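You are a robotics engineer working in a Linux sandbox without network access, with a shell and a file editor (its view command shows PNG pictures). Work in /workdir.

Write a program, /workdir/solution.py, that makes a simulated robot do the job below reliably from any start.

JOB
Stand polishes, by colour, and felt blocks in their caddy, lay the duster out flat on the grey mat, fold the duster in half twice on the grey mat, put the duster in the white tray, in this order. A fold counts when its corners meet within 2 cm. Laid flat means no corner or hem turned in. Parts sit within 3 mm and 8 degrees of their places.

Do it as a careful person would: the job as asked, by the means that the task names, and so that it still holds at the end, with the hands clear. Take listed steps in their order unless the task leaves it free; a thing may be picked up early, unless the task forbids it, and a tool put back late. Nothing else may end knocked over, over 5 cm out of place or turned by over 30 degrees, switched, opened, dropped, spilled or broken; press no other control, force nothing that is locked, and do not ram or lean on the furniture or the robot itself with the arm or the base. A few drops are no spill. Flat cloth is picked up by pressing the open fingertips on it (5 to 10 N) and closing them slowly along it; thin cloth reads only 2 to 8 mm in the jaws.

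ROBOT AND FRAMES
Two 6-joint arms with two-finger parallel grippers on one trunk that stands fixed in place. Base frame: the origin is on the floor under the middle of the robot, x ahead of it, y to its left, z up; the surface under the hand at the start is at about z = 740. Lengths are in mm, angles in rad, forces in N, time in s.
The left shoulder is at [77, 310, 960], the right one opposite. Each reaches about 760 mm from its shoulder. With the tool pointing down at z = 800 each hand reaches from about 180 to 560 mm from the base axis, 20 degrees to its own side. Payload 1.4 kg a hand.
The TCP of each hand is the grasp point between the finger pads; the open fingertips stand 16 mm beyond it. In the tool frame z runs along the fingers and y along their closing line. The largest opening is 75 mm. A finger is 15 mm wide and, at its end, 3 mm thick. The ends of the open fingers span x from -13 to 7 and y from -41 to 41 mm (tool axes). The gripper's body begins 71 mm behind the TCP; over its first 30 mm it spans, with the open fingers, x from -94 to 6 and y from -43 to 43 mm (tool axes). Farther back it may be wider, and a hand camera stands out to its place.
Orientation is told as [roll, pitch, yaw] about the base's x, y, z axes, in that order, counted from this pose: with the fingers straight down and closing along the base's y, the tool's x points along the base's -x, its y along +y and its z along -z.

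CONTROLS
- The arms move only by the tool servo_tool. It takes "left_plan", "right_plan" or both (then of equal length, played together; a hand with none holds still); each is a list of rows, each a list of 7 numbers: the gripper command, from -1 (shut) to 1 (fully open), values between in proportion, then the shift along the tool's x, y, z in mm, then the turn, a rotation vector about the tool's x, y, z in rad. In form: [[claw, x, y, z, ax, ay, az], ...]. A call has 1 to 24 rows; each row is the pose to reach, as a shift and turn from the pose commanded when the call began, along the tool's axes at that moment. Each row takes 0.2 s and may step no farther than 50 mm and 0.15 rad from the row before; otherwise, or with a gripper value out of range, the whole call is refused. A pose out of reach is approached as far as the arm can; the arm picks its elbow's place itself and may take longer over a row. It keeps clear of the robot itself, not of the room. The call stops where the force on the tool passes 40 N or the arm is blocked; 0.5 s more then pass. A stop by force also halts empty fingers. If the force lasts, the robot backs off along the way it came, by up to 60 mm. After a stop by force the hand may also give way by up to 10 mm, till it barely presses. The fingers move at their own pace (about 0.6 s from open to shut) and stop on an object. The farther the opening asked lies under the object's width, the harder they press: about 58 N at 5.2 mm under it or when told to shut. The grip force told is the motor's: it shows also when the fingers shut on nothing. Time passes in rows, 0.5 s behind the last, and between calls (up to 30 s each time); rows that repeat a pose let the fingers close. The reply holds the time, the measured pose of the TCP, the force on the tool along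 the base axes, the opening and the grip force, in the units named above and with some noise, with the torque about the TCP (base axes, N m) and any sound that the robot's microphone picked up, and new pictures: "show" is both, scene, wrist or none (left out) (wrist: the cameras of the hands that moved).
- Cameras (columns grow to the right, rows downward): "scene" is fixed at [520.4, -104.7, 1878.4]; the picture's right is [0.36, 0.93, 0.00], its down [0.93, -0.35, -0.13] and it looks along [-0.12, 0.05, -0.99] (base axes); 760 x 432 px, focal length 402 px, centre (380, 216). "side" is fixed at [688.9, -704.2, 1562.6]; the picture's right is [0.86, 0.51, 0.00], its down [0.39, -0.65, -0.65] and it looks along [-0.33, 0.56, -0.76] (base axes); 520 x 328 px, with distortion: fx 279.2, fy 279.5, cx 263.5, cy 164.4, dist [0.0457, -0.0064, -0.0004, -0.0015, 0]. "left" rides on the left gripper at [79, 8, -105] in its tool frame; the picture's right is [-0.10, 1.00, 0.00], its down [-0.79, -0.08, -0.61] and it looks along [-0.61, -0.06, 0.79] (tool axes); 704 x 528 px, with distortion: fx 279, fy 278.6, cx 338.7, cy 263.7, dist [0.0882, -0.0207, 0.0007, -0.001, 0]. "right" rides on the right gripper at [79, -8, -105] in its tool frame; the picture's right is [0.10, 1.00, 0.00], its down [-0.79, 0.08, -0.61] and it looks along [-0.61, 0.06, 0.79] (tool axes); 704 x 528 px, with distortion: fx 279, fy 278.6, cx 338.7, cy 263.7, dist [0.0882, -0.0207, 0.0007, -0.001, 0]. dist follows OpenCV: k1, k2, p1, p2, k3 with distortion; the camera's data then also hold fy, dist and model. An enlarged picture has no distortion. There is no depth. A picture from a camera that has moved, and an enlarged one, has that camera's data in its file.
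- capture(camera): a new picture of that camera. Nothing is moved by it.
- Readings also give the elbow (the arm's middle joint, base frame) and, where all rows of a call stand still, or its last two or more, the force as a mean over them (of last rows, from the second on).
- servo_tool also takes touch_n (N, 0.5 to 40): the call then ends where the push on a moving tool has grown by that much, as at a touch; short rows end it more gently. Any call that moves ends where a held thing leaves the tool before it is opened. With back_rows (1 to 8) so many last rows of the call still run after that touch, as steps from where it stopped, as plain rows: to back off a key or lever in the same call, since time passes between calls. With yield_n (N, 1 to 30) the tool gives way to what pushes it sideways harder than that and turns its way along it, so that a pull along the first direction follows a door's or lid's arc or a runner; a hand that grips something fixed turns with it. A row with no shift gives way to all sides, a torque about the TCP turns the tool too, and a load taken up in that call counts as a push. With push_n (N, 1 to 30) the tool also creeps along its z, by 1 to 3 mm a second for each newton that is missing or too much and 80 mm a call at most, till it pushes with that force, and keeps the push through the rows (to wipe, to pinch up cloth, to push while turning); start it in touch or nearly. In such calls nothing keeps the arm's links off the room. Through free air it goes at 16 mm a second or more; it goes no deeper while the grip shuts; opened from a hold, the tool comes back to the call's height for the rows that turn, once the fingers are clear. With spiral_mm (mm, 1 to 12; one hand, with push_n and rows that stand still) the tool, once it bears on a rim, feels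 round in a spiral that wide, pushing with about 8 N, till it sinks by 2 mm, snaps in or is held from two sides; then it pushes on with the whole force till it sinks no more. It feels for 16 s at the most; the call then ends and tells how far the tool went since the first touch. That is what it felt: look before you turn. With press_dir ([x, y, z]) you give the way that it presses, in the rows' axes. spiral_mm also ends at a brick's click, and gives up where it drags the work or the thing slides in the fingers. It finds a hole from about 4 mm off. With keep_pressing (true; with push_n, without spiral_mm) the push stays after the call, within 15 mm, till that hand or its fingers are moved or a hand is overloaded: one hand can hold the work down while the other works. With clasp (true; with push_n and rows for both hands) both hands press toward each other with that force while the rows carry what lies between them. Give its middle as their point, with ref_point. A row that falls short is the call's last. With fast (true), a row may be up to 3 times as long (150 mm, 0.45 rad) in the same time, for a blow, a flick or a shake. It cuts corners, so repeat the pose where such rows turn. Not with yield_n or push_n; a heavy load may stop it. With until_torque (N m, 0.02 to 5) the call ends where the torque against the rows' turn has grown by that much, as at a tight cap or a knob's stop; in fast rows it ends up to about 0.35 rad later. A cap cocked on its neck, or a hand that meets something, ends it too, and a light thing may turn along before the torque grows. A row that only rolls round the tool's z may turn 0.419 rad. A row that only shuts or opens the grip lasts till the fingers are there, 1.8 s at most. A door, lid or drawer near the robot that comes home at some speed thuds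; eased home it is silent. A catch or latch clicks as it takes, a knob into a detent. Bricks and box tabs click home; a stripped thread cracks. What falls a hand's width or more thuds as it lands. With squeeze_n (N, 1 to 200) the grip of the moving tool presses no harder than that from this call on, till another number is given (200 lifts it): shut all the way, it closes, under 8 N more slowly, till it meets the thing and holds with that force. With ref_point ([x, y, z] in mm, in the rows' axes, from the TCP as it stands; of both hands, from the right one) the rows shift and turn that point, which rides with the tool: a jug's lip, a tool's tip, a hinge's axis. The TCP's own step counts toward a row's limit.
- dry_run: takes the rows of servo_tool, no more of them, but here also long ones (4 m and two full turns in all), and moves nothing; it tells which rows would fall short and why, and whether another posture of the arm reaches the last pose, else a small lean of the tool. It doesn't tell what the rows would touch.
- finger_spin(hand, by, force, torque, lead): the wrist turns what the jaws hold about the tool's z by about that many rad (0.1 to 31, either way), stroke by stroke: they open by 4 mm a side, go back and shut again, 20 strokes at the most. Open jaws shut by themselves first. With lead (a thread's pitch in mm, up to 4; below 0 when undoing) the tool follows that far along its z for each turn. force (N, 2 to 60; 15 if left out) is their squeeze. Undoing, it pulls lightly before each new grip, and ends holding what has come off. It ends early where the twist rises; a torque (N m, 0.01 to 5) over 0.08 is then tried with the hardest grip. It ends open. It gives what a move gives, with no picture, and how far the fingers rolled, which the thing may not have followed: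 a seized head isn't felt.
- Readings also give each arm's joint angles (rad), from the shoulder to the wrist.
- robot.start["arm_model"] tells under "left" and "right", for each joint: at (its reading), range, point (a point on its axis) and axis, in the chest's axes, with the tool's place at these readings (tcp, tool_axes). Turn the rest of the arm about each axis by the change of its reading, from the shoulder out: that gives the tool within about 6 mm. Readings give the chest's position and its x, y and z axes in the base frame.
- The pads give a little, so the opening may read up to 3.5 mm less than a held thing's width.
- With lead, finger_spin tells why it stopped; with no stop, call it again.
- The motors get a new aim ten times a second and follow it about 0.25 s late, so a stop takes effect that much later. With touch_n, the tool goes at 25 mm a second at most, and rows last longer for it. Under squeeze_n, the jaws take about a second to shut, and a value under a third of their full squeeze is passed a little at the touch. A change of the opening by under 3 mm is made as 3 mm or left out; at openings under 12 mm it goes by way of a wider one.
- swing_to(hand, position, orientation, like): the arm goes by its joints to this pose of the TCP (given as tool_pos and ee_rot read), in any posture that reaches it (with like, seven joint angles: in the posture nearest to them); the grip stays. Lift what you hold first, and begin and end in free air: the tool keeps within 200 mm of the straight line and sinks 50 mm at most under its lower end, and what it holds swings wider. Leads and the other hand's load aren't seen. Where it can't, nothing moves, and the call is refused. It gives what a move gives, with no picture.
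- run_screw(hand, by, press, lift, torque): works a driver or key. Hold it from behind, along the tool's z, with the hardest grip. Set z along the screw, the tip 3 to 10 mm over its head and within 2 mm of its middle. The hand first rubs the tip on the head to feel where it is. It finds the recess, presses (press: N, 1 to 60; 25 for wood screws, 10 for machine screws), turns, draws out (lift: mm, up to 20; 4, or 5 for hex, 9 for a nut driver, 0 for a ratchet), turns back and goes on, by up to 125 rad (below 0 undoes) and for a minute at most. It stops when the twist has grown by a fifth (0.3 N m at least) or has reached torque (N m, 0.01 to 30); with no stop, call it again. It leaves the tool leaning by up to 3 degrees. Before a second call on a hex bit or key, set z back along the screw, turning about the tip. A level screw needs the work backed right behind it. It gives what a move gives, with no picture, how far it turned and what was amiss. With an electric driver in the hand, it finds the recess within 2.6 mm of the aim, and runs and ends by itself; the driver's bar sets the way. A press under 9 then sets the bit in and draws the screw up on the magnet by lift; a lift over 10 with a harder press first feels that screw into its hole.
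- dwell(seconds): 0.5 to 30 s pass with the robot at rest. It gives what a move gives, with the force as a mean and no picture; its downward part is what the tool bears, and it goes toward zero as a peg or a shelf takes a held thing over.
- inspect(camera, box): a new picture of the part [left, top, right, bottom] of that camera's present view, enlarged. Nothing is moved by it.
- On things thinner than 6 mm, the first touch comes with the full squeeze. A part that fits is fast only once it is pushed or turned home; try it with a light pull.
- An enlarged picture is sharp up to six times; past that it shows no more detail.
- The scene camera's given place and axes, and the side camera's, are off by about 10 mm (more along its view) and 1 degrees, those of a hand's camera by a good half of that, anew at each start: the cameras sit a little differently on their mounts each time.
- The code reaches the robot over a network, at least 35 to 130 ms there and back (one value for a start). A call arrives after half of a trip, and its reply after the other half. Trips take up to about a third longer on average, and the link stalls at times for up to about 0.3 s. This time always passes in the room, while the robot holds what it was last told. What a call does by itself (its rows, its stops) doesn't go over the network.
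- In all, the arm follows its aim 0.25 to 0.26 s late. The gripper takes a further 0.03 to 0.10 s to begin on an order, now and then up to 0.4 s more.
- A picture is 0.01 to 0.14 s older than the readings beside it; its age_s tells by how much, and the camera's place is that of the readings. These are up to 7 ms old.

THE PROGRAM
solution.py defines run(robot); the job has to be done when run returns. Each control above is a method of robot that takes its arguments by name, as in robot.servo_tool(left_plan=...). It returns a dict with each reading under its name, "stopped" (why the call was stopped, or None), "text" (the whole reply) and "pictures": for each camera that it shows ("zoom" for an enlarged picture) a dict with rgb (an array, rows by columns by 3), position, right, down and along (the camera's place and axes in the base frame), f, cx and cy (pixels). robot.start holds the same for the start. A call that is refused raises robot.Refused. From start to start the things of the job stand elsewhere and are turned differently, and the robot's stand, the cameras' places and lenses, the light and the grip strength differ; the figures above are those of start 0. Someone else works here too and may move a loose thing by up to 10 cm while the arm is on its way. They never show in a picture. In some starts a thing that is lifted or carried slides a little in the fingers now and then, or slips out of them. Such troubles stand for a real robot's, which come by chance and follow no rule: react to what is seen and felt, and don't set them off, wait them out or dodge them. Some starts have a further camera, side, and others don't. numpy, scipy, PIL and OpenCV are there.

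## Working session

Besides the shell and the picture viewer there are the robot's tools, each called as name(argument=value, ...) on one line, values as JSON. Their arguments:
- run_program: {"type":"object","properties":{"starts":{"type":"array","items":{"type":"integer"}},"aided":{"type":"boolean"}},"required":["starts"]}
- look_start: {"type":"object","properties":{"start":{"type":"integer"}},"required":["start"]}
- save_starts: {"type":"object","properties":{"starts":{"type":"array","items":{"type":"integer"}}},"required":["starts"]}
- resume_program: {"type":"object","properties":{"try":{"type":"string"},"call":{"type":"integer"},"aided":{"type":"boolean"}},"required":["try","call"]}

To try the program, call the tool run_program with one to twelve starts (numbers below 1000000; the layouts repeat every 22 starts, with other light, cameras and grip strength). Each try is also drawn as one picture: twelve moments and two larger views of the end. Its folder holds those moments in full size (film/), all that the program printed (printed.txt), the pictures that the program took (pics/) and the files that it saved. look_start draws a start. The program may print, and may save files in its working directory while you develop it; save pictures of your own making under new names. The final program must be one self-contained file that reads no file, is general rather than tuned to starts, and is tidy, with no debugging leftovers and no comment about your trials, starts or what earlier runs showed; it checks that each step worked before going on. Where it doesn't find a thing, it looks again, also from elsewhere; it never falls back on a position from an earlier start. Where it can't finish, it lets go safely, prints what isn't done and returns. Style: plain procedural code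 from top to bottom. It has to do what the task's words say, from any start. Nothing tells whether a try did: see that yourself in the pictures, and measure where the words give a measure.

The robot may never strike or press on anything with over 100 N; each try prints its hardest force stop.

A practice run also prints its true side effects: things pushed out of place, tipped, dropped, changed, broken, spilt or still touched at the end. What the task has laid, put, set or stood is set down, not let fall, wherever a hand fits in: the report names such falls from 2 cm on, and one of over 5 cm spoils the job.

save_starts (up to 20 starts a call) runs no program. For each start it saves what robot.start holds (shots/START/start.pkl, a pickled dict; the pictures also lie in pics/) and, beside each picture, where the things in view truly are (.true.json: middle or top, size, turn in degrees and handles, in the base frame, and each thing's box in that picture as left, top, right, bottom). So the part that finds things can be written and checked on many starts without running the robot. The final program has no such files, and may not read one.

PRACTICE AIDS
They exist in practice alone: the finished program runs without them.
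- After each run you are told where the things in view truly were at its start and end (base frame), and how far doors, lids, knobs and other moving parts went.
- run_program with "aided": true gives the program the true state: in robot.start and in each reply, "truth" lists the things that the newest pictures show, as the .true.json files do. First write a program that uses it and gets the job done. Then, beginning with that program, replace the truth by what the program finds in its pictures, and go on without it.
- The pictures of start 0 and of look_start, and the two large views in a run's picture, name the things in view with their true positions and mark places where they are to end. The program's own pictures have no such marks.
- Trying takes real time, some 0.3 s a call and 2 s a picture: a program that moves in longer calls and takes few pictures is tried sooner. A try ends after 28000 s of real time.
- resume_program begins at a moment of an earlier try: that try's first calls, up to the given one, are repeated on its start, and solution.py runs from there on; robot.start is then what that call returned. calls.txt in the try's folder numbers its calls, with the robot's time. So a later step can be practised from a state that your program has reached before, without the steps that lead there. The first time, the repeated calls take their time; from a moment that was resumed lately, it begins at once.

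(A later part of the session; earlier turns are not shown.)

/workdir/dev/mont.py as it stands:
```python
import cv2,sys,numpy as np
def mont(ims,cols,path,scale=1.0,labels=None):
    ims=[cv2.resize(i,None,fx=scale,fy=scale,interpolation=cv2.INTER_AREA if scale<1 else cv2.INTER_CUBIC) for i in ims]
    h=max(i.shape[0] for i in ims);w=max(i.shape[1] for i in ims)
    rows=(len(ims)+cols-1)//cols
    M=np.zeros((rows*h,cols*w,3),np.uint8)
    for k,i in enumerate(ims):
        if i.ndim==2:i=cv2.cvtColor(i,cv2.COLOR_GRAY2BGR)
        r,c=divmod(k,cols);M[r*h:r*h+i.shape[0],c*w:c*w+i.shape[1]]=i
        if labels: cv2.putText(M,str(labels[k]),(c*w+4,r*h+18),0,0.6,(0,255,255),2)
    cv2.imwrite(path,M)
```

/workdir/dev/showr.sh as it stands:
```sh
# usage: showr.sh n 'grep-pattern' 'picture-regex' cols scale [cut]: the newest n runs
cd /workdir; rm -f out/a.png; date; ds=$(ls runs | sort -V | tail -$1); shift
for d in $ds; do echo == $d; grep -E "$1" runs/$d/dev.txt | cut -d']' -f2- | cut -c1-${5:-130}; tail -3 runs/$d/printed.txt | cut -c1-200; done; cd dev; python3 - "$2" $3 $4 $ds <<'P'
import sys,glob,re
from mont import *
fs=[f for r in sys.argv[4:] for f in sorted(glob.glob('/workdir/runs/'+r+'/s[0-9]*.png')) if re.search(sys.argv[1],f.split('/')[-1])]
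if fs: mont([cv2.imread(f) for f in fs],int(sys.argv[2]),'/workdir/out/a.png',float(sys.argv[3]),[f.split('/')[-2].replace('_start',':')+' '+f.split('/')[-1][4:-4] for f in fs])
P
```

run_program(starts=[1,5,11,15,17,23,27,39], aided=true)

```text
start 1: the program ran to its end; ended at 351 s after 178 calls; force stops 0; side effects: none; picture: runs/055_start1/film.png
truly, at the start (base frame, mm): polish caddy middle [568.0, 323.0, 757.0], turned -109.0 degrees; coarse polish middle [425.0, 316.0, 786.0], turned 13.0 degrees; medium polish middle [385.0, 208.0, 786.0], turned 0.0 degrees; fine polish middle [366.0, 272.0, 786.0], turned -140.0 degrees; felt block middle [437.0, 439.0, 772.0], turned -112.0 degrees; felt block middle [294.0, 265.0, 772.0], turned 75.0 degrees; duster middle [391.0, -354.0, 740.0], its own corners [[244.0, -189.0, 735.0], [239.0, -490.0, 716.0], [530.0, -512.0, 741.0], [546.0, -211.0, 745.0]], 100% lying open; grey mat top [475.0, -30.0, 742.0], turned -90.0 degrees; white tray top [661.0, -379.0, 744.0], turned -86.0 degrees; tray middle [661.0, -379.0, 752.0], turned -86.0 degrees
truly, at the end (base frame, mm): polish caddy middle [568.0, 323.0, 757.0], turned -109.0 degrees; coarse polish middle [425.0, 316.0, 786.0], turned 13.0 degrees; medium polish middle [385.0, 209.0, 786.0], turned 1.0 degrees; fine polish middle [366.0, 272.0, 786.0], turned -140.0 degrees; felt block middle [437.0, 439.0, 772.0], turned -112.0 degrees; felt block middle [294.0, 265.0, 772.0], turned 75.0 degrees; duster middle [643.0, -361.0, 752.0], its own corners [[583.0, -282.0, 775.0], [564.0, -315.0, 751.0], [557.0, -329.0, 765.0], [565.0, -296.0, 750.0]], 27% lying open; grey mat top [475.0, -30.0, 742.0], turned -90.0 degrees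; white tray top [661.0, -379.0, 744.0], turned -86.0 degrees

start 5: the program ran to its end; ended at 353 s after 181 calls; force stops 0; side effects: none; picture: runs/055_start5/film.png
truly, at the start (base frame, mm): polish caddy middle [496.0, 501.0, 757.0], turned -97.0 degrees; coarse polish middle [398.0, 559.0, 786.0], turned 70.0 degrees; medium polish middle [373.0, 433.0, 786.0], turned 101.0 degrees; fine polish middle [336.0, 500.0, 786.0], turned -142.0 degrees; felt block middle [281.0, 608.0, 772.0], turned -58.0 degrees; felt block middle [265.0, 412.0, 772.0], turned -84.0 degrees; duster middle [357.0, -162.0, 741.0], its own corners [[203.0, -3.0, 741.0], [199.0, -304.0, 741.0], [503.0, -314.0, 741.0], [506.0, -14.0, 744.0]], 100% lying open; grey mat top [425.0, 170.0, 742.0], turned -90.0 degrees; white tray top [615.0, -155.0, 744.0], turned -88.0 degrees; tray middle [615.0, -155.0, 752.0], turned -88.0 degrees
truly, at the end (base frame, mm): polish caddy middle [496.0, 501.0, 757.0], turned -97.0 degrees; coarse polish middle [398.0, 559.0, 786.0], turned 70.0 degrees; medium polish middle [373.0, 433.0, 786.0], turned 101.0 degrees; fine polish middle [336.0, 500.0, 786.0], turned -142.0 degrees; felt block middle [281.0, 608.0, 772.0], turned -58.0 degrees; felt block middle [265.0, 412.0, 772.0], turned -84.0 degrees; duster middle [605.0, -143.0, 749.0], its own corners [[551.0, -56.0, 766.0], [543.0, -76.0, 750.0], [512.0, -104.0, 752.0], [546.0, -60.0, 760.0]], 30% lying open; grey mat top [425.0, 170.0, 742.0], turned -90.0 degrees; white tray top [615.0, -155.0, 744.0], turned -88.0 degrees

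start 11: the program ran to its end; ended at 317 s after 164 calls; force stops 1, the hardest at 40 N; side effects: none; picture: runs/055_start11/film.png
truly, at the start (base frame, mm): polish caddy middle [552.0, 415.0, 757.0], turned 69.0 degrees; coarse polish middle [384.0, 261.0, 786.0], turned 53.0 degrees; medium polish middle [501.0, 232.0, 786.0], turned 94.0 degrees; fine polish middle [396.0, 328.0, 786.0], turned -80.0 degrees; felt block middle [312.0, 366.0, 772.0], turned 100.0 degrees; felt block middle [329.0, 229.0, 772.0], turned 177.0 degrees; duster middle [390.0, -365.0, 740.0], its own corners [[238.0, -207.0, 728.0], [237.0, -509.0, 727.0], [537.0, -516.0, 741.0], [538.0, -214.0, 744.0]], 100% lying open; grey mat top [475.0, -30.0, 742.0], turned -90.0 degrees; white tray top [663.0, -352.0, 744.0], turned -90.0 degrees
truly, at the end (base frame, mm): polish caddy middle [552.0, 415.0, 757.0], turned 69.0 degrees; coarse polish middle [383.0, 261.0, 786.0], turned 53.0 degrees; medium polish middle [501.0, 232.0, 786.0], turned 94.0 degrees; fine polish middle [396.0, 328.0, 786.0], turned -80.0 degrees; felt block middle [312.0, 366.0, 772.0], turned 100.0 degrees; felt block middle [329.0, 229.0, 772.0], turned 177.0 degrees; duster middle [495.0, -46.0, 748.0], its own corners [[491.0, -50.0, 743.0], [319.0, -164.0, 743.0], [535.0, -45.0, 743.0], [657.0, 70.0, 744.0]], 62% lying open; grey mat top [475.0, -30.0, 742.0], turned -90.0 degrees; white tray top [663.0, -352.0, 744.0], turned -90.0 degrees

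start 15: the program ran to its end; ended at 332 s after 173 calls; force stops 0; side effects: none; picture: runs/055_start15/film.png
truly, at the start (base frame, mm): polish caddy middle [541.0, 361.0, 757.0], turned 87.0 degrees; coarse polish middle [432.0, 414.0, 786.0], turned -63.0 degrees; medium polish middle [353.0, 265.0, 786.0], turned 44.0 degrees; fine polish middle [367.0, 396.0, 786.0], turned 45.0 degrees; felt block middle [357.0, 524.0, 772.0], turned 155.0 degrees; felt block middle [280.0, 295.0, 772.0], turned 79.0 degrees; duster middle [352.0, -344.0, 741.0], its own corners [[195.0, -187.0, 740.0], [196.0, -489.0, 740.0], [500.0, -494.0, 741.0], [499.0, -192.0, 742.0]], 100% lying open; grey mat top [425.0, 20.0, 742.0], turned -90.0 degrees; white tray top [654.0, -319.0, 744.0], turned -93.0 degrees
truly, at the end (base frame, mm): polish caddy middle [541.0, 361.0, 757.0], turned 87.0 degrees; coarse polish middle [432.0, 414.0, 786.0], turned -63.0 degrees; medium polish middle [353.0, 265.0, 786.0], turned 44.0 degrees; fine polish middle [367.0, 396.0, 786.0], turned 45.0 degrees; felt block middle [357.0, 524.0, 772.0], turned 155.0 degrees; felt block middle [280.0, 295.0, 772.0], turned 79.0 degrees; duster middle [647.0, -305.0, 750.0], its own corners [[609.0, -215.0, 763.0], [573.0, -230.0, 747.0], [564.0, -234.0, 745.0], [586.0, -240.0, 745.0]], 28% lying open; grey mat top [425.0, 20.0, 742.0], turned -90.0 degrees; white tray top [654.0, -319.0, 744.0], turned -93.0 degrees

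start 17: the program crashed; ended at 404 s after 206 calls; force stops 0; side effects: none; picture: runs/055_start17/film.png
truly, at the start (base frame, mm): polish caddy middle [547.0, 505.0, 757.0], turned -78.0 degrees; coarse polish middle [371.0, 515.0, 786.0], turned 88.0 degrees; medium polish middle [374.0, 378.0, 786.0], turned -178.0 degrees; fine polish middle [378.0, 587.0, 786.0], turned -29.0 degrees; felt block middle [310.0, 519.0, 772.0], turned -108.0 degrees; felt block middle [445.0, 428.0, 772.0], turned -136.0 degrees; duster middle [393.0, -177.0, 740.0], its own corners [[241.0, -16.0, 735.0], [237.0, -318.0, 727.0], [537.0, -331.0, 741.0], [543.0, -30.0, 742.0]], 100% lying open; grey mat top [475.0, 170.0, 742.0], turned -90.0 degrees; white tray top [660.0, -178.0, 744.0], turned -83.0 degrees
truly, at the end (base frame, mm): polish caddy middle [547.0, 505.0, 757.0], turned -78.0 degrees; coarse polish middle [371.0, 515.0, 786.0], turned 88.0 degrees; medium polish middle [374.0, 378.0, 786.0], turned -178.0 degrees; fine polish middle [378.0, 587.0, 786.0], turned -29.0 degrees; felt block middle [310.0, 519.0, 772.0], turned -108.0 degrees; felt block middle [445.0, 428.0, 772.0], turned -136.0 degrees; duster middle [435.0, 101.0, 747.0], its own corners [[366.0, 168.0, 743.0], [375.0, 176.0, 749.0], [369.0, 180.0, 743.0], [344.0, 153.0, 748.0]], 28% lying open; grey mat top [475.0, 170.0, 742.0], turned -90.0 degrees; white tray top [660.0, -178.0, 744.0], turned -83.0 degrees
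Traceback (most recent call last):
  File "solution.py", line 10, in run
    fold1c();turn3();save('turned');fold2e(**p.get('f',{}));transfer(**p.get('t',{}))
                                                            ~~~~~~~~^^^^^^^^^^^^^^^^^
  File "/workdir/dev/e3.py", line 41, in transfer
    st=c[1]-u*s;L=np.linalg.norm(c[1]-c[3]);G=best_tilt(h,at(st,746),heading(u),.45,op,.2,.76)
                                              ~~~~~~~~~^^^^^^^^^^^^^^^^^^^^^^^^^^^^^^^^^^^^^^^
  File "/workdir/dev/exp.py", line 213, in best_tilt
    log('no tilt',h,spot,yaw);raise Unfinished('reach')
                              ^^^^^^^^^^^^^^^^^^^^^^^^^
core.Unfinished: reach

start 23: the program ran to its end; ended at 357 s after 176 calls; force stops 0; side effects: none; picture: runs/055_start23/film.png
truly, at the start (base frame, mm): polish caddy middle [568.0, 323.0, 757.0], turned -109.0 degrees; coarse polish middle [425.0, 316.0, 786.0], turned 13.0 degrees; medium polish middle [385.0, 208.0, 786.0], turned 0.0 degrees; fine polish middle [366.0, 272.0, 786.0], turned -140.0 degrees; felt block middle [437.0, 439.0, 772.0], turned -112.0 degrees; felt block middle [294.0, 265.0, 772.0], turned 75.0 degrees; duster middle [391.0, -354.0, 740.0], its own corners [[244.0, -189.0, 735.0], [239.0, -490.0, 716.0], [530.0, -512.0, 741.0], [546.0, -211.0, 745.0]], 100% lying open; grey mat top [475.0, -30.0, 742.0], turned -90.0 degrees; white tray top [661.0, -379.0, 744.0], turned -86.0 degrees
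truly, at the end (base frame, mm): polish caddy middle [568.0, 323.0, 757.0], turned -109.0 degrees; coarse polish middle [425.0, 316.0, 786.0], turned 13.0 degrees; medium polish middle [385.0, 208.0, 786.0], turned 0.0 degrees; fine polish middle [366.0, 272.0, 786.0], turned -140.0 degrees; felt block middle [437.0, 439.0, 772.0], turned -112.0 degrees; felt block middle [294.0, 265.0, 772.0], turned 75.0 degrees; duster middle [630.0, -399.0, 751.0], its own corners [[558.0, -333.0, 745.0], [557.0, -334.0, 772.0], [553.0, -340.0, 779.0], [558.0, -351.0, 745.0]], 26% lying open; grey mat top [475.0, -30.0, 742.0], turned -90.0 degrees; white tray top [661.0, -379.0, 744.0], turned -86.0 degrees

start 27: the program crashed; ended at 425 s after 222 calls; force stops 0; side effects: pk cloth is still touched; picture: runs/055_start27/film.png
truly, at the start (base frame, mm): polish caddy middle [496.0, 501.0, 757.0], turned -97.0 degrees; coarse polish middle [398.0, 559.0, 786.0], turned 70.0 degrees; medium polish middle [373.0, 433.0, 786.0], turned 101.0 degrees; fine polish middle [336.0, 500.0, 786.0], turned -142.0 degrees; felt block middle [281.0, 608.0, 772.0], turned -58.0 degrees; felt block middle [265.0, 412.0, 772.0], turned -84.0 degrees; duster middle [357.0, -162.0, 741.0], its own corners [[203.0, -3.0, 741.0], [199.0, -304.0, 741.0], [503.0, -314.0, 741.0], [506.0, -14.0, 744.0]], 100% lying open; grey mat top [425.0, 170.0, 742.0], turned -90.0 degrees; white tray top [615.0, -155.0, 744.0], turned -88.0 degrees; tray middle [615.0, -155.0, 752.0], turned -88.0 degrees
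truly, at the end (base frame, mm): polish caddy middle [496.0, 501.0, 757.0], turned -97.0 degrees; coarse polish middle [398.0, 559.0, 786.0], turned 70.0 degrees; medium polish middle [373.0, 433.0, 786.0], turned 101.0 degrees; fine polish middle [336.0, 500.0, 786.0], turned -142.0 degrees; felt block middle [281.0, 608.0, 772.0], turned -58.0 degrees; felt block middle [265.0, 412.0, 772.0], turned -84.0 degrees; duster middle [490.0, -16.0, 782.0], its own corners [[453.0, 66.0, 743.0], [439.0, 55.0, 745.0], [403.0, 31.0, 744.0], [444.0, 56.0, 744.0]], 18% lying open; grey mat top [425.0, 170.0, 742.0], turned -90.0 degrees; white tray top [615.0, -155.0, 744.0], turned -88.0 degrees; tray middle [615.0, -155.0, 752.0], turned -88.0 degrees
Traceback (most recent call last):
  File "solution.py", line 10, in run
    fold1c();turn3();save('turned');fold2e(**p.get('f',{}));transfer(**p.get('t',{}))
                                                            ~~~~~~~~^^^^^^^^^^^^^^^^^
  File "/workdir/dev/e3.py", line 47, in transfer
    move({h:path[:4]},12);csnap('rim',170);move({h:path[4:]},12);log('TR in',width(h),'spread %.1f'%(tb() is None or spread()))
                          ~~~~~^^^^^^^^^^^
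  File "/workdir/dev/e3.py", line 33, in csnap
    tb();c=to_w(STATE['robot'].truth['duster']['centre'])[:2];v=scene_view(c-r,c+r)
    ~~^^
  File "/workdir/dev/exp.py", line 325, in tb
    STATE['robot'].capture(camera='scene');c=corners()[:,:2];return c
    ~~~~~~~~~~~~~~~~~~~~~~^^^^^^^^^^^^^^^^
  File "/workdir/dev/devutil.py", line 13, in f
    if s.t>LIMIT[0]: LIMIT[0]=1e9;raise core.Unfinished('dev time limit')
                                  ^^^^^^^^^^^^^^^^^^^^^^^^^^^^^^^^^^^^^^^
core.Unfinished: dev time limit

start 39: the program crashed; ended at 362 s after 192 calls; force stops 0; side effects: none; picture: runs/055_start39/film.png
truly, at the start (base frame, mm): polish caddy middle [547.0, 505.0, 757.0], turned -78.0 degrees; coarse polish middle [371.0, 515.0, 786.0], turned 88.0 degrees; medium polish middle [374.0, 378.0, 786.0], turned -178.0 degrees; fine polish middle [378.0, 587.0, 786.0], turned -29.0 degrees; felt block middle [310.0, 519.0, 772.0], turned -108.0 degrees; felt block middle [445.0, 428.0, 772.0], turned -136.0 degrees; duster middle [393.0, -177.0, 740.0], its own corners [[241.0, -16.0, 735.0], [237.0, -318.0, 727.0], [537.0, -331.0, 741.0], [543.0, -30.0, 742.0]], 100% lying open; grey mat top [475.0, 170.0, 742.0], turned -90.0 degrees; white tray top [660.0, -178.0, 744.0], turned -83.0 degrees
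truly, at the end (base frame, mm): polish caddy middle [547.0, 505.0, 757.0], turned -78.0 degrees; coarse polish middle [371.0, 515.0, 786.0], turned 88.0 degrees; medium polish middle [374.0, 378.0, 786.0], turned -178.0 degrees; fine polish middle [378.0, 587.0, 786.0], turned -29.0 degrees; felt block middle [310.0, 519.0, 772.0], turned -108.0 degrees; felt block middle [445.0, 428.0, 772.0], turned -136.0 degrees; duster middle [441.0, 103.0, 748.0], its own corners [[377.0, 181.0, 743.0], [377.0, 176.0, 748.0], [375.0, 180.0, 746.0], [364.0, 171.0, 745.0]], 27% lying open; grey mat top [475.0, 170.0, 742.0], turned -90.0 degrees; white tray top [660.0, -178.0, 744.0], turned -83.0 degrees
Traceback (most recent call last):
  File "solution.py", line 10, in run
    fold1c();turn3();save('turned');fold2e(**p.get('f',{}));transfer(**p.get('t',{}))
                                                            ~~~~~~~~^^^^^^^^^^^^^^^^^
  File "/workdir/dev/e3.py", line 41, in transfer
    st=c[1]-u*s;L=np.linalg.norm(c[1]-c[3]);G=best_tilt(h,at(st,746),heading(u),.45,op,.2,.76)
                                              ~~~~~~~~~^^^^^^^^^^^^^^^^^^^^^^^^^^^^^^^^^^^^^^^
  File "/workdir/dev/exp.py", line 213, in best_tilt
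    log('no tilt',h,spot,yaw);raise Unfinished('reach')
                              ^^^^^^^^^^^^^^^^^^^^^^^^^
core.Unfinished: reach
```

```bash
cd /workdir; bash dev/showr.sh 8 'PARAM|SH|F1|PT|F2|TR' 'fold2|tray' 6 0.7 190 | sed 's/, /,/g; s/  */ /g'
```

```text
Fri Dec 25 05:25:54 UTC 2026
== 055_start1
 PARAM {'f': {'op': 56,'opc': 56},'t': {'op': 74,'s': 48}}
 F1 near-far L 10.1 R 5.9 | left-right near 303.2 far 301.4 | diag 308.1 296.5
 PT dy -70 B-T [[-6,-7],[-6,-4]] W [5.4,2.4] gB [-11,27] gT [-13,32] pred [[3,6],[19,6]]
 F2 hang [-2,-13] down [[12,-18],[2,8]] got [[12,-19],[6,8]] B-T [-14,-32] [2.7,2.1] max 34.9
 TR W 2.1 2.1 spread 37.6
 TR in 2.1 spread 52.5
 TR end spread 53.7 [[-78,97,31],[-97,64,7],[-104,50,21],[-96,83,6]] tray moved [0,0] 778.0
== 055_start5
 PARAM {'t': {'op': 50,'s': 35}}
 F1 near-far L 8.3 R 6.2 | left-right near 303.1 far 302.4 | diag 309.0 296.5
 PT dy -70 B-T [[-7,-3],[-6,-3]] W [4.0,3.1] gB [-21,15] gT [-25,39] pred [[-26,22],[6,7]]
 F2 hang [18,-10] down [[31,43],[8,21]] got [[31,43],[8,20]] B-T [-4,-8] [4.0,3.1] max 61.9
 TR W 1.8 1.8 spread 62.1
 TR in 1.8 spread 62.6
 TR end spread 61.8 [[-64,99,22],[-72,79,6],[-103,51,8],[-69,95,16]] tray moved [0,0] 771.0
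== 055_start11
 PARAM {'shake': 1,'f': {'op': 72,'opc': 64,'ins': 14}}
 SH plan 1 [0,0]
 SH W [2.1,0.0]
 SH hang [808,733,823,1040] [2.1,0.0]
 SH c [[-85,8],[102,48],[101,180],[-150,184]] L [188. 191. 132. 251.] D [253. 286.] A 0.499 dent [23. 45. 25. 75.] [16.5,16.4,27.4,2.9]
== 055_start15
 PARAM {'f': {'op': 72,'opc': 72}}
 F1 near-far L 25.0 R 5.7 | left-right near 302.6 far 300.7 | diag 298.4 305.2
 PT dy -70 B-T [[3,-24],[4,-4]] W [5.1,4.9] gB [-35,31] gT [-58,34] pred [[3,-8],[-25,23]]
 F2 hang [-3,9] down [[2,-9],[19,18]] got [[2,-9],[20,19]] B-T [-20,-33] [4.9,4.3] max 38.6
 TR W 3.0 3.0 spread 41.0
 TR in 3.0 spread 49.7
 TR end spread 48.8 [[-45,104,19],[-81,89,3],[-90,85,1],[-68,79,1]] tray moved [0,0] 773.0
== 055_start17
 PARAM {'shake': 3,'f': {'pull': 3}}
 SH plan 3 [0,0]
 SH W [0.0,0.0]
 SH hang [743,744,743,744] [0.0,0.0]
 SH c [[-204,-113],[92,-163],[134,134],[-160,170]] L [286. 300. 300. 296.] D [419. 418.] A 0.958 dent [ 7. 10. 4. 14.] [2.7,1.6,1.7,3.5]
 F1 near-far L 5.2 R 2.8 | left-right near 297.9 far 301.3 | diag 299.9 299.3
 PT dy -70 B-T [[0,-4],[-3,1]] W [7.8,2.9] gB [-18,22] gT [-24,22] pred [[18,-14],[15,-9]]
 F2 hang [-27,-20] down [[-27,-26],[-10,-8]] got [[-25,-27],[-9,-8]] B-T [-22,-15] [7.8,2.9] max 38.6
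 log('no tilt',h,spot,yaw);raise Unfinished('reach')
 ^^^^^^^^^^^^^^^^^^^^^^^^^
core.Unfinished: reach
== 055_start23
 PARAM {'f': {'order': 'C'}}
 F1 near-far L 8.8 R 5.5 | left-right near 303.5 far 301.7 | diag 308.4 296.8
 PT dy -70 B-T [[-7,-5],[-5,-3]] W [3.4,3.4] gB [-26,32] gT [-31,33] pred [[-2,1],[6,9]]
 F2 hang [2,-12] down [[11,-12],[15,-18]] got [[13,-11],[20,-15]] B-T [-10,2] [3.4,3.4] max 26.4
 TR W 3.4 3.4 spread 20.2
 TR in 3.4 spread 21.4
 TR end spread 18.0 [[-103,46,1],[-104,45,28],[-108,39,35],[-103,28,1]] tray moved [0,0] 779.0
== 055_start27
 PARAM {'shake': 1}
 SH plan 1 [0,0]
 SH W [0.0,0.0]
 SH hang [743,743,743,744] [0.0,0.0]
 SH c [[-169,-140],[124,-158],[149,128],[-143,159]] L [300. 294. 287. 294.] D [416. 414.] A 0.950 dent [12. 8. 9. 10.] [1.0,0.8,0.1,0.8]
 F1 near-far L 9.6 R 5.5 | left-right near 303.1 far 297.4 | diag 301.7 298.9
 PT dy -70 B-T [[-4,-7],[-2,-8]] W [3.4,3.4] gB [-21,14] gT [-22,38] pred [[-23,31],[4,16]]
 F2 hang [25,-7] down [[35,29],[10,14]] got [[35,29],[10,13]] B-T [-5,-12] [3.4,3.1] max 57.3
 TR W 3.6 3.4 spread 61.1
 if s.t>LIMIT[0]: LIMIT[0]=1e9;raise core.Unfinished('dev time limit')
 ^^^^^^^^^^^^^^^^^^^^^^^^^^^^^^^^^^^^^^^
core.Unfinished: dev time limit
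== 055_start39
 PARAM {'shake': 3}
 SH plan 3 [0,0]
 SH W [0.0,0.0]
 SH hang [743,743,743,744] [0.0,0.0]
 SH c [[-210,-115],[83,-177],[133,119],[-160,158]] L [278. 299. 300. 296.] D [415. 414.] A 0.946 dent [ 8. 10. 3. 17.] [0.4,1.1,1.2,3.6]
 F1 near-far L 5.2 R 2.8 | left-right near 297.1 far 298.6 | diag 299.1 296.6
 PT dy -70 B-T [[-1,-4],[-2,-1]] W [10.6,3.8] gB [-18,20] gT [-23,21] pred [[7,-3],[6,0]]
 F2 hang [-17,-17] down [[-15,-9],[-2,4]] got [[-11,-9],[0,5]] B-T [-13,-10] [10.3,3.4] max 16.4
 log('no tilt',h,spot,yaw);raise Unfinished('reach')
 ^^^^^^^^^^^^^^^^^^^^^^^^^
core.Unfinished: reach
```

```bash
cd /workdir; ls dev dev/src; wc -l dev/src/*.py dev/*.py | tail -60; ls runs | tail -12
```

```text
dev:
__pycache__
aims.sh
an.py
build.py
calfit.py
core.py
devutil.py
e2.py
e3.py
exp.py
fr.py
kin.py
last.sh
lay.py
matfit.py
mont.py
multi.sh
p1.py
push.py
pv.py
q
show.sh
showr.sh
snaps.py
src
t1.py
t10_.py
t11_.py
t2_.py
t3_.py
t4_.py
t5_.py
t6_.py
t7_.py
t8_.py
t9_.py
t_.py

dev/src:
00_head.py
10_geometry.py
20_arm.py
30_motion.py
33_clearance.py
35_touch.py
40_camera.py
50_calibration.py
58_parts_models.py
60_parts_survey.py
62_parts_planning.py
64_parts_handling.py
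70_duster_vision.py
75_duster_handling.py
80_folding.py
    41 dev/src/00_head.py
    81 dev/src/10_geometry.py
   129 dev/src/20_arm.py
   120 dev/src/30_motion.py
    67 dev/src/33_clearance.py
    22 dev/src/35_touch.py
   146 dev/src/40_camera.py
   153 dev/src/50_calibration.py
   178 dev/src/58_parts_models.py
   170 dev/src/60_parts_survey.py
   153 dev/src/62_parts_planning.py
   192 dev/src/64_parts_handling.py
    71 dev/src/70_duster_vision.py
   133 dev/src/75_duster_handling.py
    68 dev/src/80_folding.py
    17 dev/an.py
     3 dev/build.py
    38 dev/calfit.py
  1722 dev/core.py
    51 dev/devutil.py
   150 dev/e2.py
    91 dev/e3.py
   347 dev/exp.py
    12 dev/fr.py
    51 dev/kin.py
    13 dev/lay.py
    76 dev/matfit.py
    11 dev/mont.py
    51 dev/p1.py
     3 dev/push.py
    13 dev/pv.py
     4 dev/snaps.py
     8 dev/t1.py
     8 dev/t10_.py
     6 dev/t11_.py
    33 dev/t2_.py
    23 dev/t3_.py
    11 dev/t4_.py
    13 dev/t5_.py
    24 dev/t6_.py
     4 dev/t7_.py
     7 dev/t8_.py
     5 dev/t9_.py
    22 dev/t_.py
  4541 total
053_start21
053_start6
053_start7
054_start21
055_start1
055_start11
055_start15
055_start17
055_start23
055_start27
055_start39
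055_start5
```

View /workdir/out/a.png

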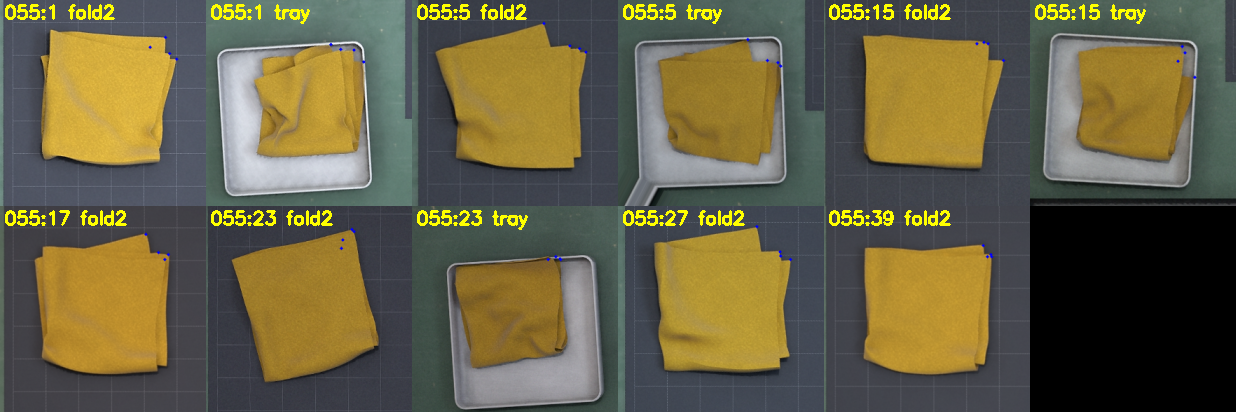

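```bash
cd /workdir/dev; cat src/00_head.py src/10_geometry.py src/20_arm.py src/30_motion.py src/35_touch.py
```

```text
"""Stand the polishes and felt blocks in their caddy, lay the duster out on the
mat, fold it twice and put it in the tray.

All places are kept in a frame tied to the grey mat. The scene camera and both
arms are first calibrated against the mat's edges and grid; every later step is
aimed from fresh pictures and checked in pictures afterwards.
"""
import itertools
import re

import cv2
import numpy as np
from scipy.ndimage import gaussian_filter, map_coordinates
from scipy.optimize import least_squares
from scipy.signal import fftconvolve
from scipy.spatial.transform import Rotation

HANDS = ("left", "right")
SIDE = {"left": 1, "right": -1}
BENCH_Z = 740.0
MAT_Z = 742.0
MAT_HALF = 190.0
GRID_PITCH = 40.0
FULL_OPENING = 75.0
TIP_REACH = 16.0
UP = np.array([0.0, 0.0, 1.0])
SMALL_STEP = np.array([12.0, 12.0, 12.0, 0.05, 0.05, 0.05])

STATE = {}
ARMS = {}


class Unfinished(Exception):
    """A step of the job could not be done."""


# Outlines of the hand in its tool frame, with a margin; a finger's y counts from its pad.
FINGER_HULL = [(x, y, z) for z, xs, ys in ((19, (-8, 8), (-3, 6)), (-72, (-42, 12), (-3, 32))) for x in xs for y in ys]
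PALM_HULL = list(itertools.product((-60, 10), (-62, 62), (-66, -100)))


# ---------------------------------------------------------------- geometry

def unit(v):
    return np.asarray(v, float) / np.linalg.norm(v)


def rot(vector):
    return cv2.Rodrigues(np.asarray(vector, float))[0]


def rot_vector(matrix):
    return Rotation.from_matrix(matrix).as_rotvec()


def pose(matrix=np.eye(3), place=(0, 0, 0)):
    out = np.eye(4)
    out[:3, :3], out[:3, 3] = matrix, place
    return out


def inverse(frame):
    return pose(frame[:3, :3].T, -frame[:3, :3].T @ frame[:3, 3])


def apply(frame, points):
    return np.asarray(points, float) @ frame[:3, :3].T + frame[:3, 3]


def shifted(frame, shift):
    return pose(frame[:3, :3], frame[:3, 3] + shift)


def nudged(frame, step):
    """The frame shifted by step[:3] and turned about its origin by step[3:]."""
    return pose(rot(step[3:]) @ frame[:3, :3], frame[:3, 3] + step[:3])


def gap(start, end):
    """The step that nudges one frame into another."""
    return np.r_[end[:3, 3] - start[:3, 3], rot_vector(end[:3, :3] @ start[:3, :3].T)]


def blend(start, end, share):
    return nudged(start, gap(start, end) * share)


def wrapped(angle, period=2 * np.pi):
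    return (angle + period / 2) % period - period / 2


def heading(v):
    return np.arctan2(v[1], v[0])


def direction(angle):
    return np.array([np.cos(angle), np.sin(angle)])


def at(xy, z):
    return np.array([xy[0], xy[1], z], float)


def flat_pose(xy, z, yaw):
    return pose(rot(UP * yaw), at(xy, z))


def tool_pose(place, yaw=0.0, tilt=0.0, roll=0.0):
    """Fingers down, closing across the heading yaw, their tips swung ahead by tilt."""
    turn = rot(UP * yaw) @ rot([0, -tilt, 0]) @ rot([roll, 0, 0])
    return pose(turn @ np.diag([-1.0, 1.0, -1.0]), place)


def yaw_of(tool):
    return heading(tool[:3, 1]) - np.pi / 2


def squared_up(matrix):
    u, _, v = np.linalg.svd(matrix)
    return u @ v


# ---------------------------------------------------------------- arm model

JOINTS = [0, 1, 3, 4, 5, 6]
# Where the last two joints cross, in the tool frame.
WRIST = np.array([-44.0, 0.0, -166.0])
# Expected size of each error of an arm: joint zeros, sag under the arm's own
# weight, place and lean of its foot, and place and turn of the tool on it.
ERROR_SCALE = np.r_[[0.04] * 6, 0.001, 0.004, 0.006, [20.0] * 3, [0.012] * 3, [3.0] * 3, [0.012] * 3]


def set_up_arm(hand):
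    start = STATE["reply"]
    model = start["arm_model"][hand]
    chest = pose(squared_up(np.array(start["chest axes"]).T), start["chest position"])
    arm = ARMS[hand] = {
        "zero": np.array(model["at"])[JOINTS],
        "range": np.array(model["range"])[JOINTS],
        "points": apply(chest, np.array(model["point"])[JOINTS]),
        "axes": np.array([chest[:3, :3] @ unit(model["axis"][j]) for j in JOINTS]),
        "tool": chest @ pose(squared_up(np.array(model["tool_axes"]).T), model["tcp"]),
        "errors": np.zeros(len(ERROR_SCALE)),
        "sightings": [],
        "opening": FULL_OPENING,
    }
    arm["command"] = read_pose(hand)
    arm["told_mount"] = inverse(arm["command"]) @ camera_pose(start["pictures"][hand])
    arm["mount"] = arm["told_mount"]


def chain(hand, q):
    """Tool pose, joint points and joint axes of the ideal arm."""
    arm = ARMS[hand]
    turn, shift = np.eye(3), np.zeros(3)
    points, axes = np.empty((6, 3)), np.empty((6, 3))
    for j, angle in enumerate(q - arm["zero"]):
        points[j], axes[j] = turn @ arm["points"][j] + shift, turn @ arm["axes"][j]
        turn = turn @ rot(arm["axes"][j] * angle)
        shift = points[j] - turn @ arm["points"][j]
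    return pose(turn, shift) @ arm["tool"], points, axes


def weight_torques(hand, q):
    """Rough torques (N m) of the arm's own weight on its three pitch joints."""
    tool, points, axes = chain(hand, q)
    middles = np.array([points[1:3].mean(0), points[2:4].mean(0), apply(tool, [-45, 0, -135])])
    moments = [np.cross(middles[j - 1:] - points[j], -UP * 0.00981) @ axes[j] for j in (1, 2, 3)]
    return np.array([m @ np.array([1.4, 1.0, 1.5])[j:] for j, m in enumerate(moments)])


def true_pose(hand, q, errors=None, torques=None):
    """Where the tool really is when the joints read q."""
    e = ARMS[hand]["errors"] if errors is None else errors
    torques = weight_torques(hand, q) if torques is None else torques
    tool = chain(hand, q + e[:6] + np.r_[0, e[6:9] * torques, 0, 0])[0]
    foot = pose(place=ARMS[hand]["points"][0])
    return nudged(foot, e[9:15]) @ inverse(foot) @ tool @ pose(rot(e[18:21]), e[15:18])


def ideal_joints(hand, goal, q):
    """Joint angles of the ideal arm for a pose, and whether they reach it."""
    low, high = ARMS[hand]["range"].T
    last = np.inf
    for _ in range(30):
        tool, points, axes = chain(hand, q)
        miss = gap(tool, goal) * [1, 1, 1, 200, 200, 200]
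        size = np.linalg.norm(miss)
        if size < 0.05 or abs(last - size) < 0.002 * size:
            break
        last = size
        jacobian = np.vstack([np.cross(axes, tool[:3, 3] - points).T, 200 * axes.T])
        step = np.linalg.solve(jacobian.T @ jacobian + 16 * np.eye(6), jacobian.T @ miss)
        q = np.clip(q + step * min(1, 0.5 / np.abs(step).max()), low, high)
    return q, size < 0.3


def first_guess(hand, goal):
    arm = ARMS[hand]
    bearing = heading(apply(goal, WRIST) - arm["points"][0])
    home = heading(arm["points"][3] - arm["points"][0])
    swivel = arm["zero"][0] + (bearing - home) * arm["axes"][0, 2]
    twist = np.clip(wrapped(yaw_of(goal) - bearing) * arm["axes"][5, 2], -1.9, 1.9)
    return np.array([swivel, 0.7, 1.6, 0.7, np.pi / 2, twist])


def joints_for(hand, goal, q=None):
    """Joint readings that truly put the tool at goal, and whether it is in reach."""
    q, reached = ideal_joints(hand, goal, first_guess(hand, goal) if q is None else q)
    for _ in range(3):
        aim = chain(hand, q)[0] @ inverse(true_pose(hand, q)) @ goal
        q, reached = ideal_joints(hand, aim, q)
    return q, reached


def joint_margin(hand, q):
    """Distance (rad) to the nearest joint stop or to the stretched elbow."""
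    low, high = ARMS[hand]["range"].T
    return min((q - low).min(), (high - q).min(), q[2] - 0.42)


def in_reach(hand, tool, margin=0.04):
    wrist = apply(tool, WRIST) - ARMS[hand]["points"][0]
    radial = at(unit(wrist[:2]), 0)
    last_link = unit(radial * (tool[:3, 2] @ radial) + UP * tool[2, 2])
    if np.linalg.norm(wrist - 74 * last_link - 20 * radial - 41 * UP) > 540:
        return False
    q, reached = joints_for(hand, tool)
    return reached and joint_margin(hand, q) > margin


def read_joints(hand):
    reply = STATE["reply"]
    q = np.array(reply[hand + "_joint angles"])[JOINTS]
    tool = chain(hand, q)[0]
    place = 0.3 * tool[:3, 3] + 0.7 * np.array(reply[hand + "_tool_pos"])
    return ideal_joints(hand, pose(tool[:3, :3], place), q)[0]


def read_pose(hand):
    return chain(hand, read_joints(hand))[0]


def where(hand):
    return true_pose(hand, read_joints(hand))


def width(hand):
    return STATE["reply"][hand + "_gripper_width"]


# ---------------------------------------------------------------- motion

def play(aims, openings=None, **options):
    """Send rows of reading-frame poses, 24 to a call; tell why they stopped, if so.

    A stop only because a held thing shifted or left is passed over: what the
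    fingers hold is judged from their opening and from pictures.
    """
    count, first = len(next(iter(aims.values()))), 0
    while first < count:
        if not within_a_row(aims, first):
            follow({hand: [frames[first]] for hand, frames in aims.items()}, 20)
            if not within_a_row(aims, first):
                return "the arm does not get there"
        plans, last = {}, min(first + 24, count) - 1
        for hand, frames in aims.items():
            arm = ARMS[hand]
            jaws = openings[hand] if openings else [arm["opening"]] * count
            steps = [inverse(arm["command"]) @ frame for frame in frames[first:last + 1]]
            plans[hand + "_plan"] = [
                [float(np.clip(2 * jaw / FULL_OPENING - 1, -1, 1)), *step[:3, 3].round(3).tolist(),
                 *rot_vector(step[:3, :3]).round(5).tolist()] for jaw, step in zip(jaws[first:], steps)]
        reply = STATE["reply"] = STATE["robot"].servo_tool(**plans, **options)
        stop = reply["stopped"]
        row = re.search(r"row (\d+)", stop or "")
        last = min(last, first + int(row.group(1)) - 1) if row else last
        for hand, frames in aims.items():
            fell_short = re.search(hand + r" hand out of reach.*row %d\b" % (last - first + 1), reply["text"])
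            astray = np.linalg.norm(gap(read_pose(hand), frames[last]) * [1, 1, 1, 120, 120, 120]) > 60
            ARMS[hand]["command"] = read_pose(hand) if stop or fell_short or astray else frames[last]
            if openings:
                ARMS[hand]["opening"] = openings[hand][last]
        if stop and "left the tool" not in stop:
            return stop
        first = last + 1
    return None


def within_a_row(aims, row):
    return all(rows_between(ARMS[hand]["command"], frames[row], 47) <= 1 for hand, frames in aims.items())


def rows_between(start, end, speed):
    step = gap(start, end)
    return max(np.linalg.norm(step[:3]) / speed, np.linalg.norm(step[3:]) / (0.045 + speed * 0.002))


def follow(paths, speed=30.0, **options):
    """Run through reading-frame poses at about speed mm a row, easing in and out."""
    paths = {hand: [ARMS[hand]["command"], *frames] for hand, frames in paths.items()}
    legs = np.max([[rows_between(a, b, speed) for a, b in zip(frames, frames[1:])]
                   for frames in paths.values()], axis=0) + 1e-6
    marks = np.r_[0, np.cumsum(legs)]
    rows = int(np.ceil(marks[-1] + 1.4))
    pace = np.minimum(1, np.minimum(np.arange(rows) + 1, rows - np.arange(rows)) / 2.5)
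    places = np.interp(np.cumsum(pace) / pace.sum() * marks[-1], marks, np.arange(len(marks)))
    spots = [(min(int(p), len(legs) - 1), p - min(int(p), len(legs) - 1)) for p in places]
    return play({hand: [blend(frames[i], frames[i + 1], share) for i, share in spots]
                 for hand, frames in paths.items()}, **options)


def reading_for(hand, goal):
    """The pose to command so that the tool truly comes to goal."""
    q = joints_for(hand, goal)[0]
    return chain(hand, q)[0] @ inverse(true_pose(hand, q)) @ goal


def move(paths, speed=30.0, **options):
    """Move one hand or both in straight lines through true poses."""
    return follow({hand: [reading_for(hand, goal) for goal in goals]
                   for hand, goals in paths.items()}, speed, **options)


def travel(goals, speed=40.0):
    """Move through free air by the joints, never lower than the lower end."""
    paths = {}
    for hand, goal in goals.items():
        start, end = read_joints(hand), joints_for(hand, goal)[0]
        frames = [chain(hand, start + (end - start) * share)[0] for share in np.linspace(0, 1, 9)]
        floor = min(frames[0][2, 3], frames[-1][2, 3])
        paths[hand] = [shifted(frame, UP * max(0, floor - frame[2, 3])) for frame in frames[1:]]
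    return follow(paths, speed)


def settle(aims, within=0.8, tries=5):
    """Work against the joints' friction until the readings meet the aims."""
    for _ in range(tries):
        misses = {hand: gap(read_pose(hand), aim) for hand, aim in aims.items()}
        misses = {hand: miss for hand, miss in misses.items()
                  if np.linalg.norm(miss * [1, 1, 0.6, 60, 60, 60]) > within}
        if not misses or play({hand: [nudged(ARMS[hand]["command"], np.clip(miss, -SMALL_STEP, SMALL_STEP))]
                               for hand, miss in misses.items()}):
            return


def set_jaws(openings, rows=1, **options):
    """Bring the fingers to these openings over so many rows, the tools at rest."""
    ramps = {hand: [*np.linspace(ARMS[hand]["opening"], opening, rows + 1)[1:], opening]
             for hand, opening in openings.items()}
    return play({hand: [ARMS[hand]["command"]] * (rows + 1) for hand in openings}, ramps, **options)


def park(*hands):
    """Fold arms back beside the robot's plate, out of the scene camera's way."""
    rises = {hand: where(hand) for hand in hands if where(hand)[2, 3] < 925}
    if rises:
        travel({hand: raised(hand, tool, 935) for hand, tool in rises.items()})
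    travel({hand: true_pose(hand, np.array([-SIDE[hand] * 1.2, -0.3, 2.0, 1.3, np.pi / 2, 0])) for hand in hands})


def raised(hand, tool, height):
    """The pose straight above, drawn toward the shoulder as far as reach demands."""
    inward = at(unit(ARMS[hand]["points"][0, :2] - tool[:2, 3]), 0)
    for back in range(0, 200, 15):
        goal = shifted(tool, UP * (height - tool[2, 3]) + inward * back)
        if in_reach(hand, goal, 0.02):
            break
    return goal


JOINT_STIFFNESS = np.array([75.0, 75.0, 80.0, 10.0, 10.0, 10.0])


def tip_point(tilt):
    """The lowest point of the fingertips, in the tool frame."""
    return np.array([7 * np.clip(tilt / 0.1, -1, 1), 0, TIP_REACH])


def tip_pose(place, yaw, tilt):
    """The tool pose that puts the lowest point of the fingertips at a place."""
    tool = tool_pose([0, 0, 0], yaw, tilt)
    return shifted(tool, place - apply(tool, tip_point(tilt)))


def pressing(hand, goal, force):
    """The pose to command so that the soft arm, resting at goal, presses down with a force."""
    q = joints_for(hand, goal)[0]
    tool, points, axes = chain(hand, q)
    torques = np.cross(axes, apply(tool, [0, 0, TIP_REACH]) - points) @ (-UP * force / 1000)
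    return chain(hand, q + torques / JOINT_STIFFNESS)[0]
```

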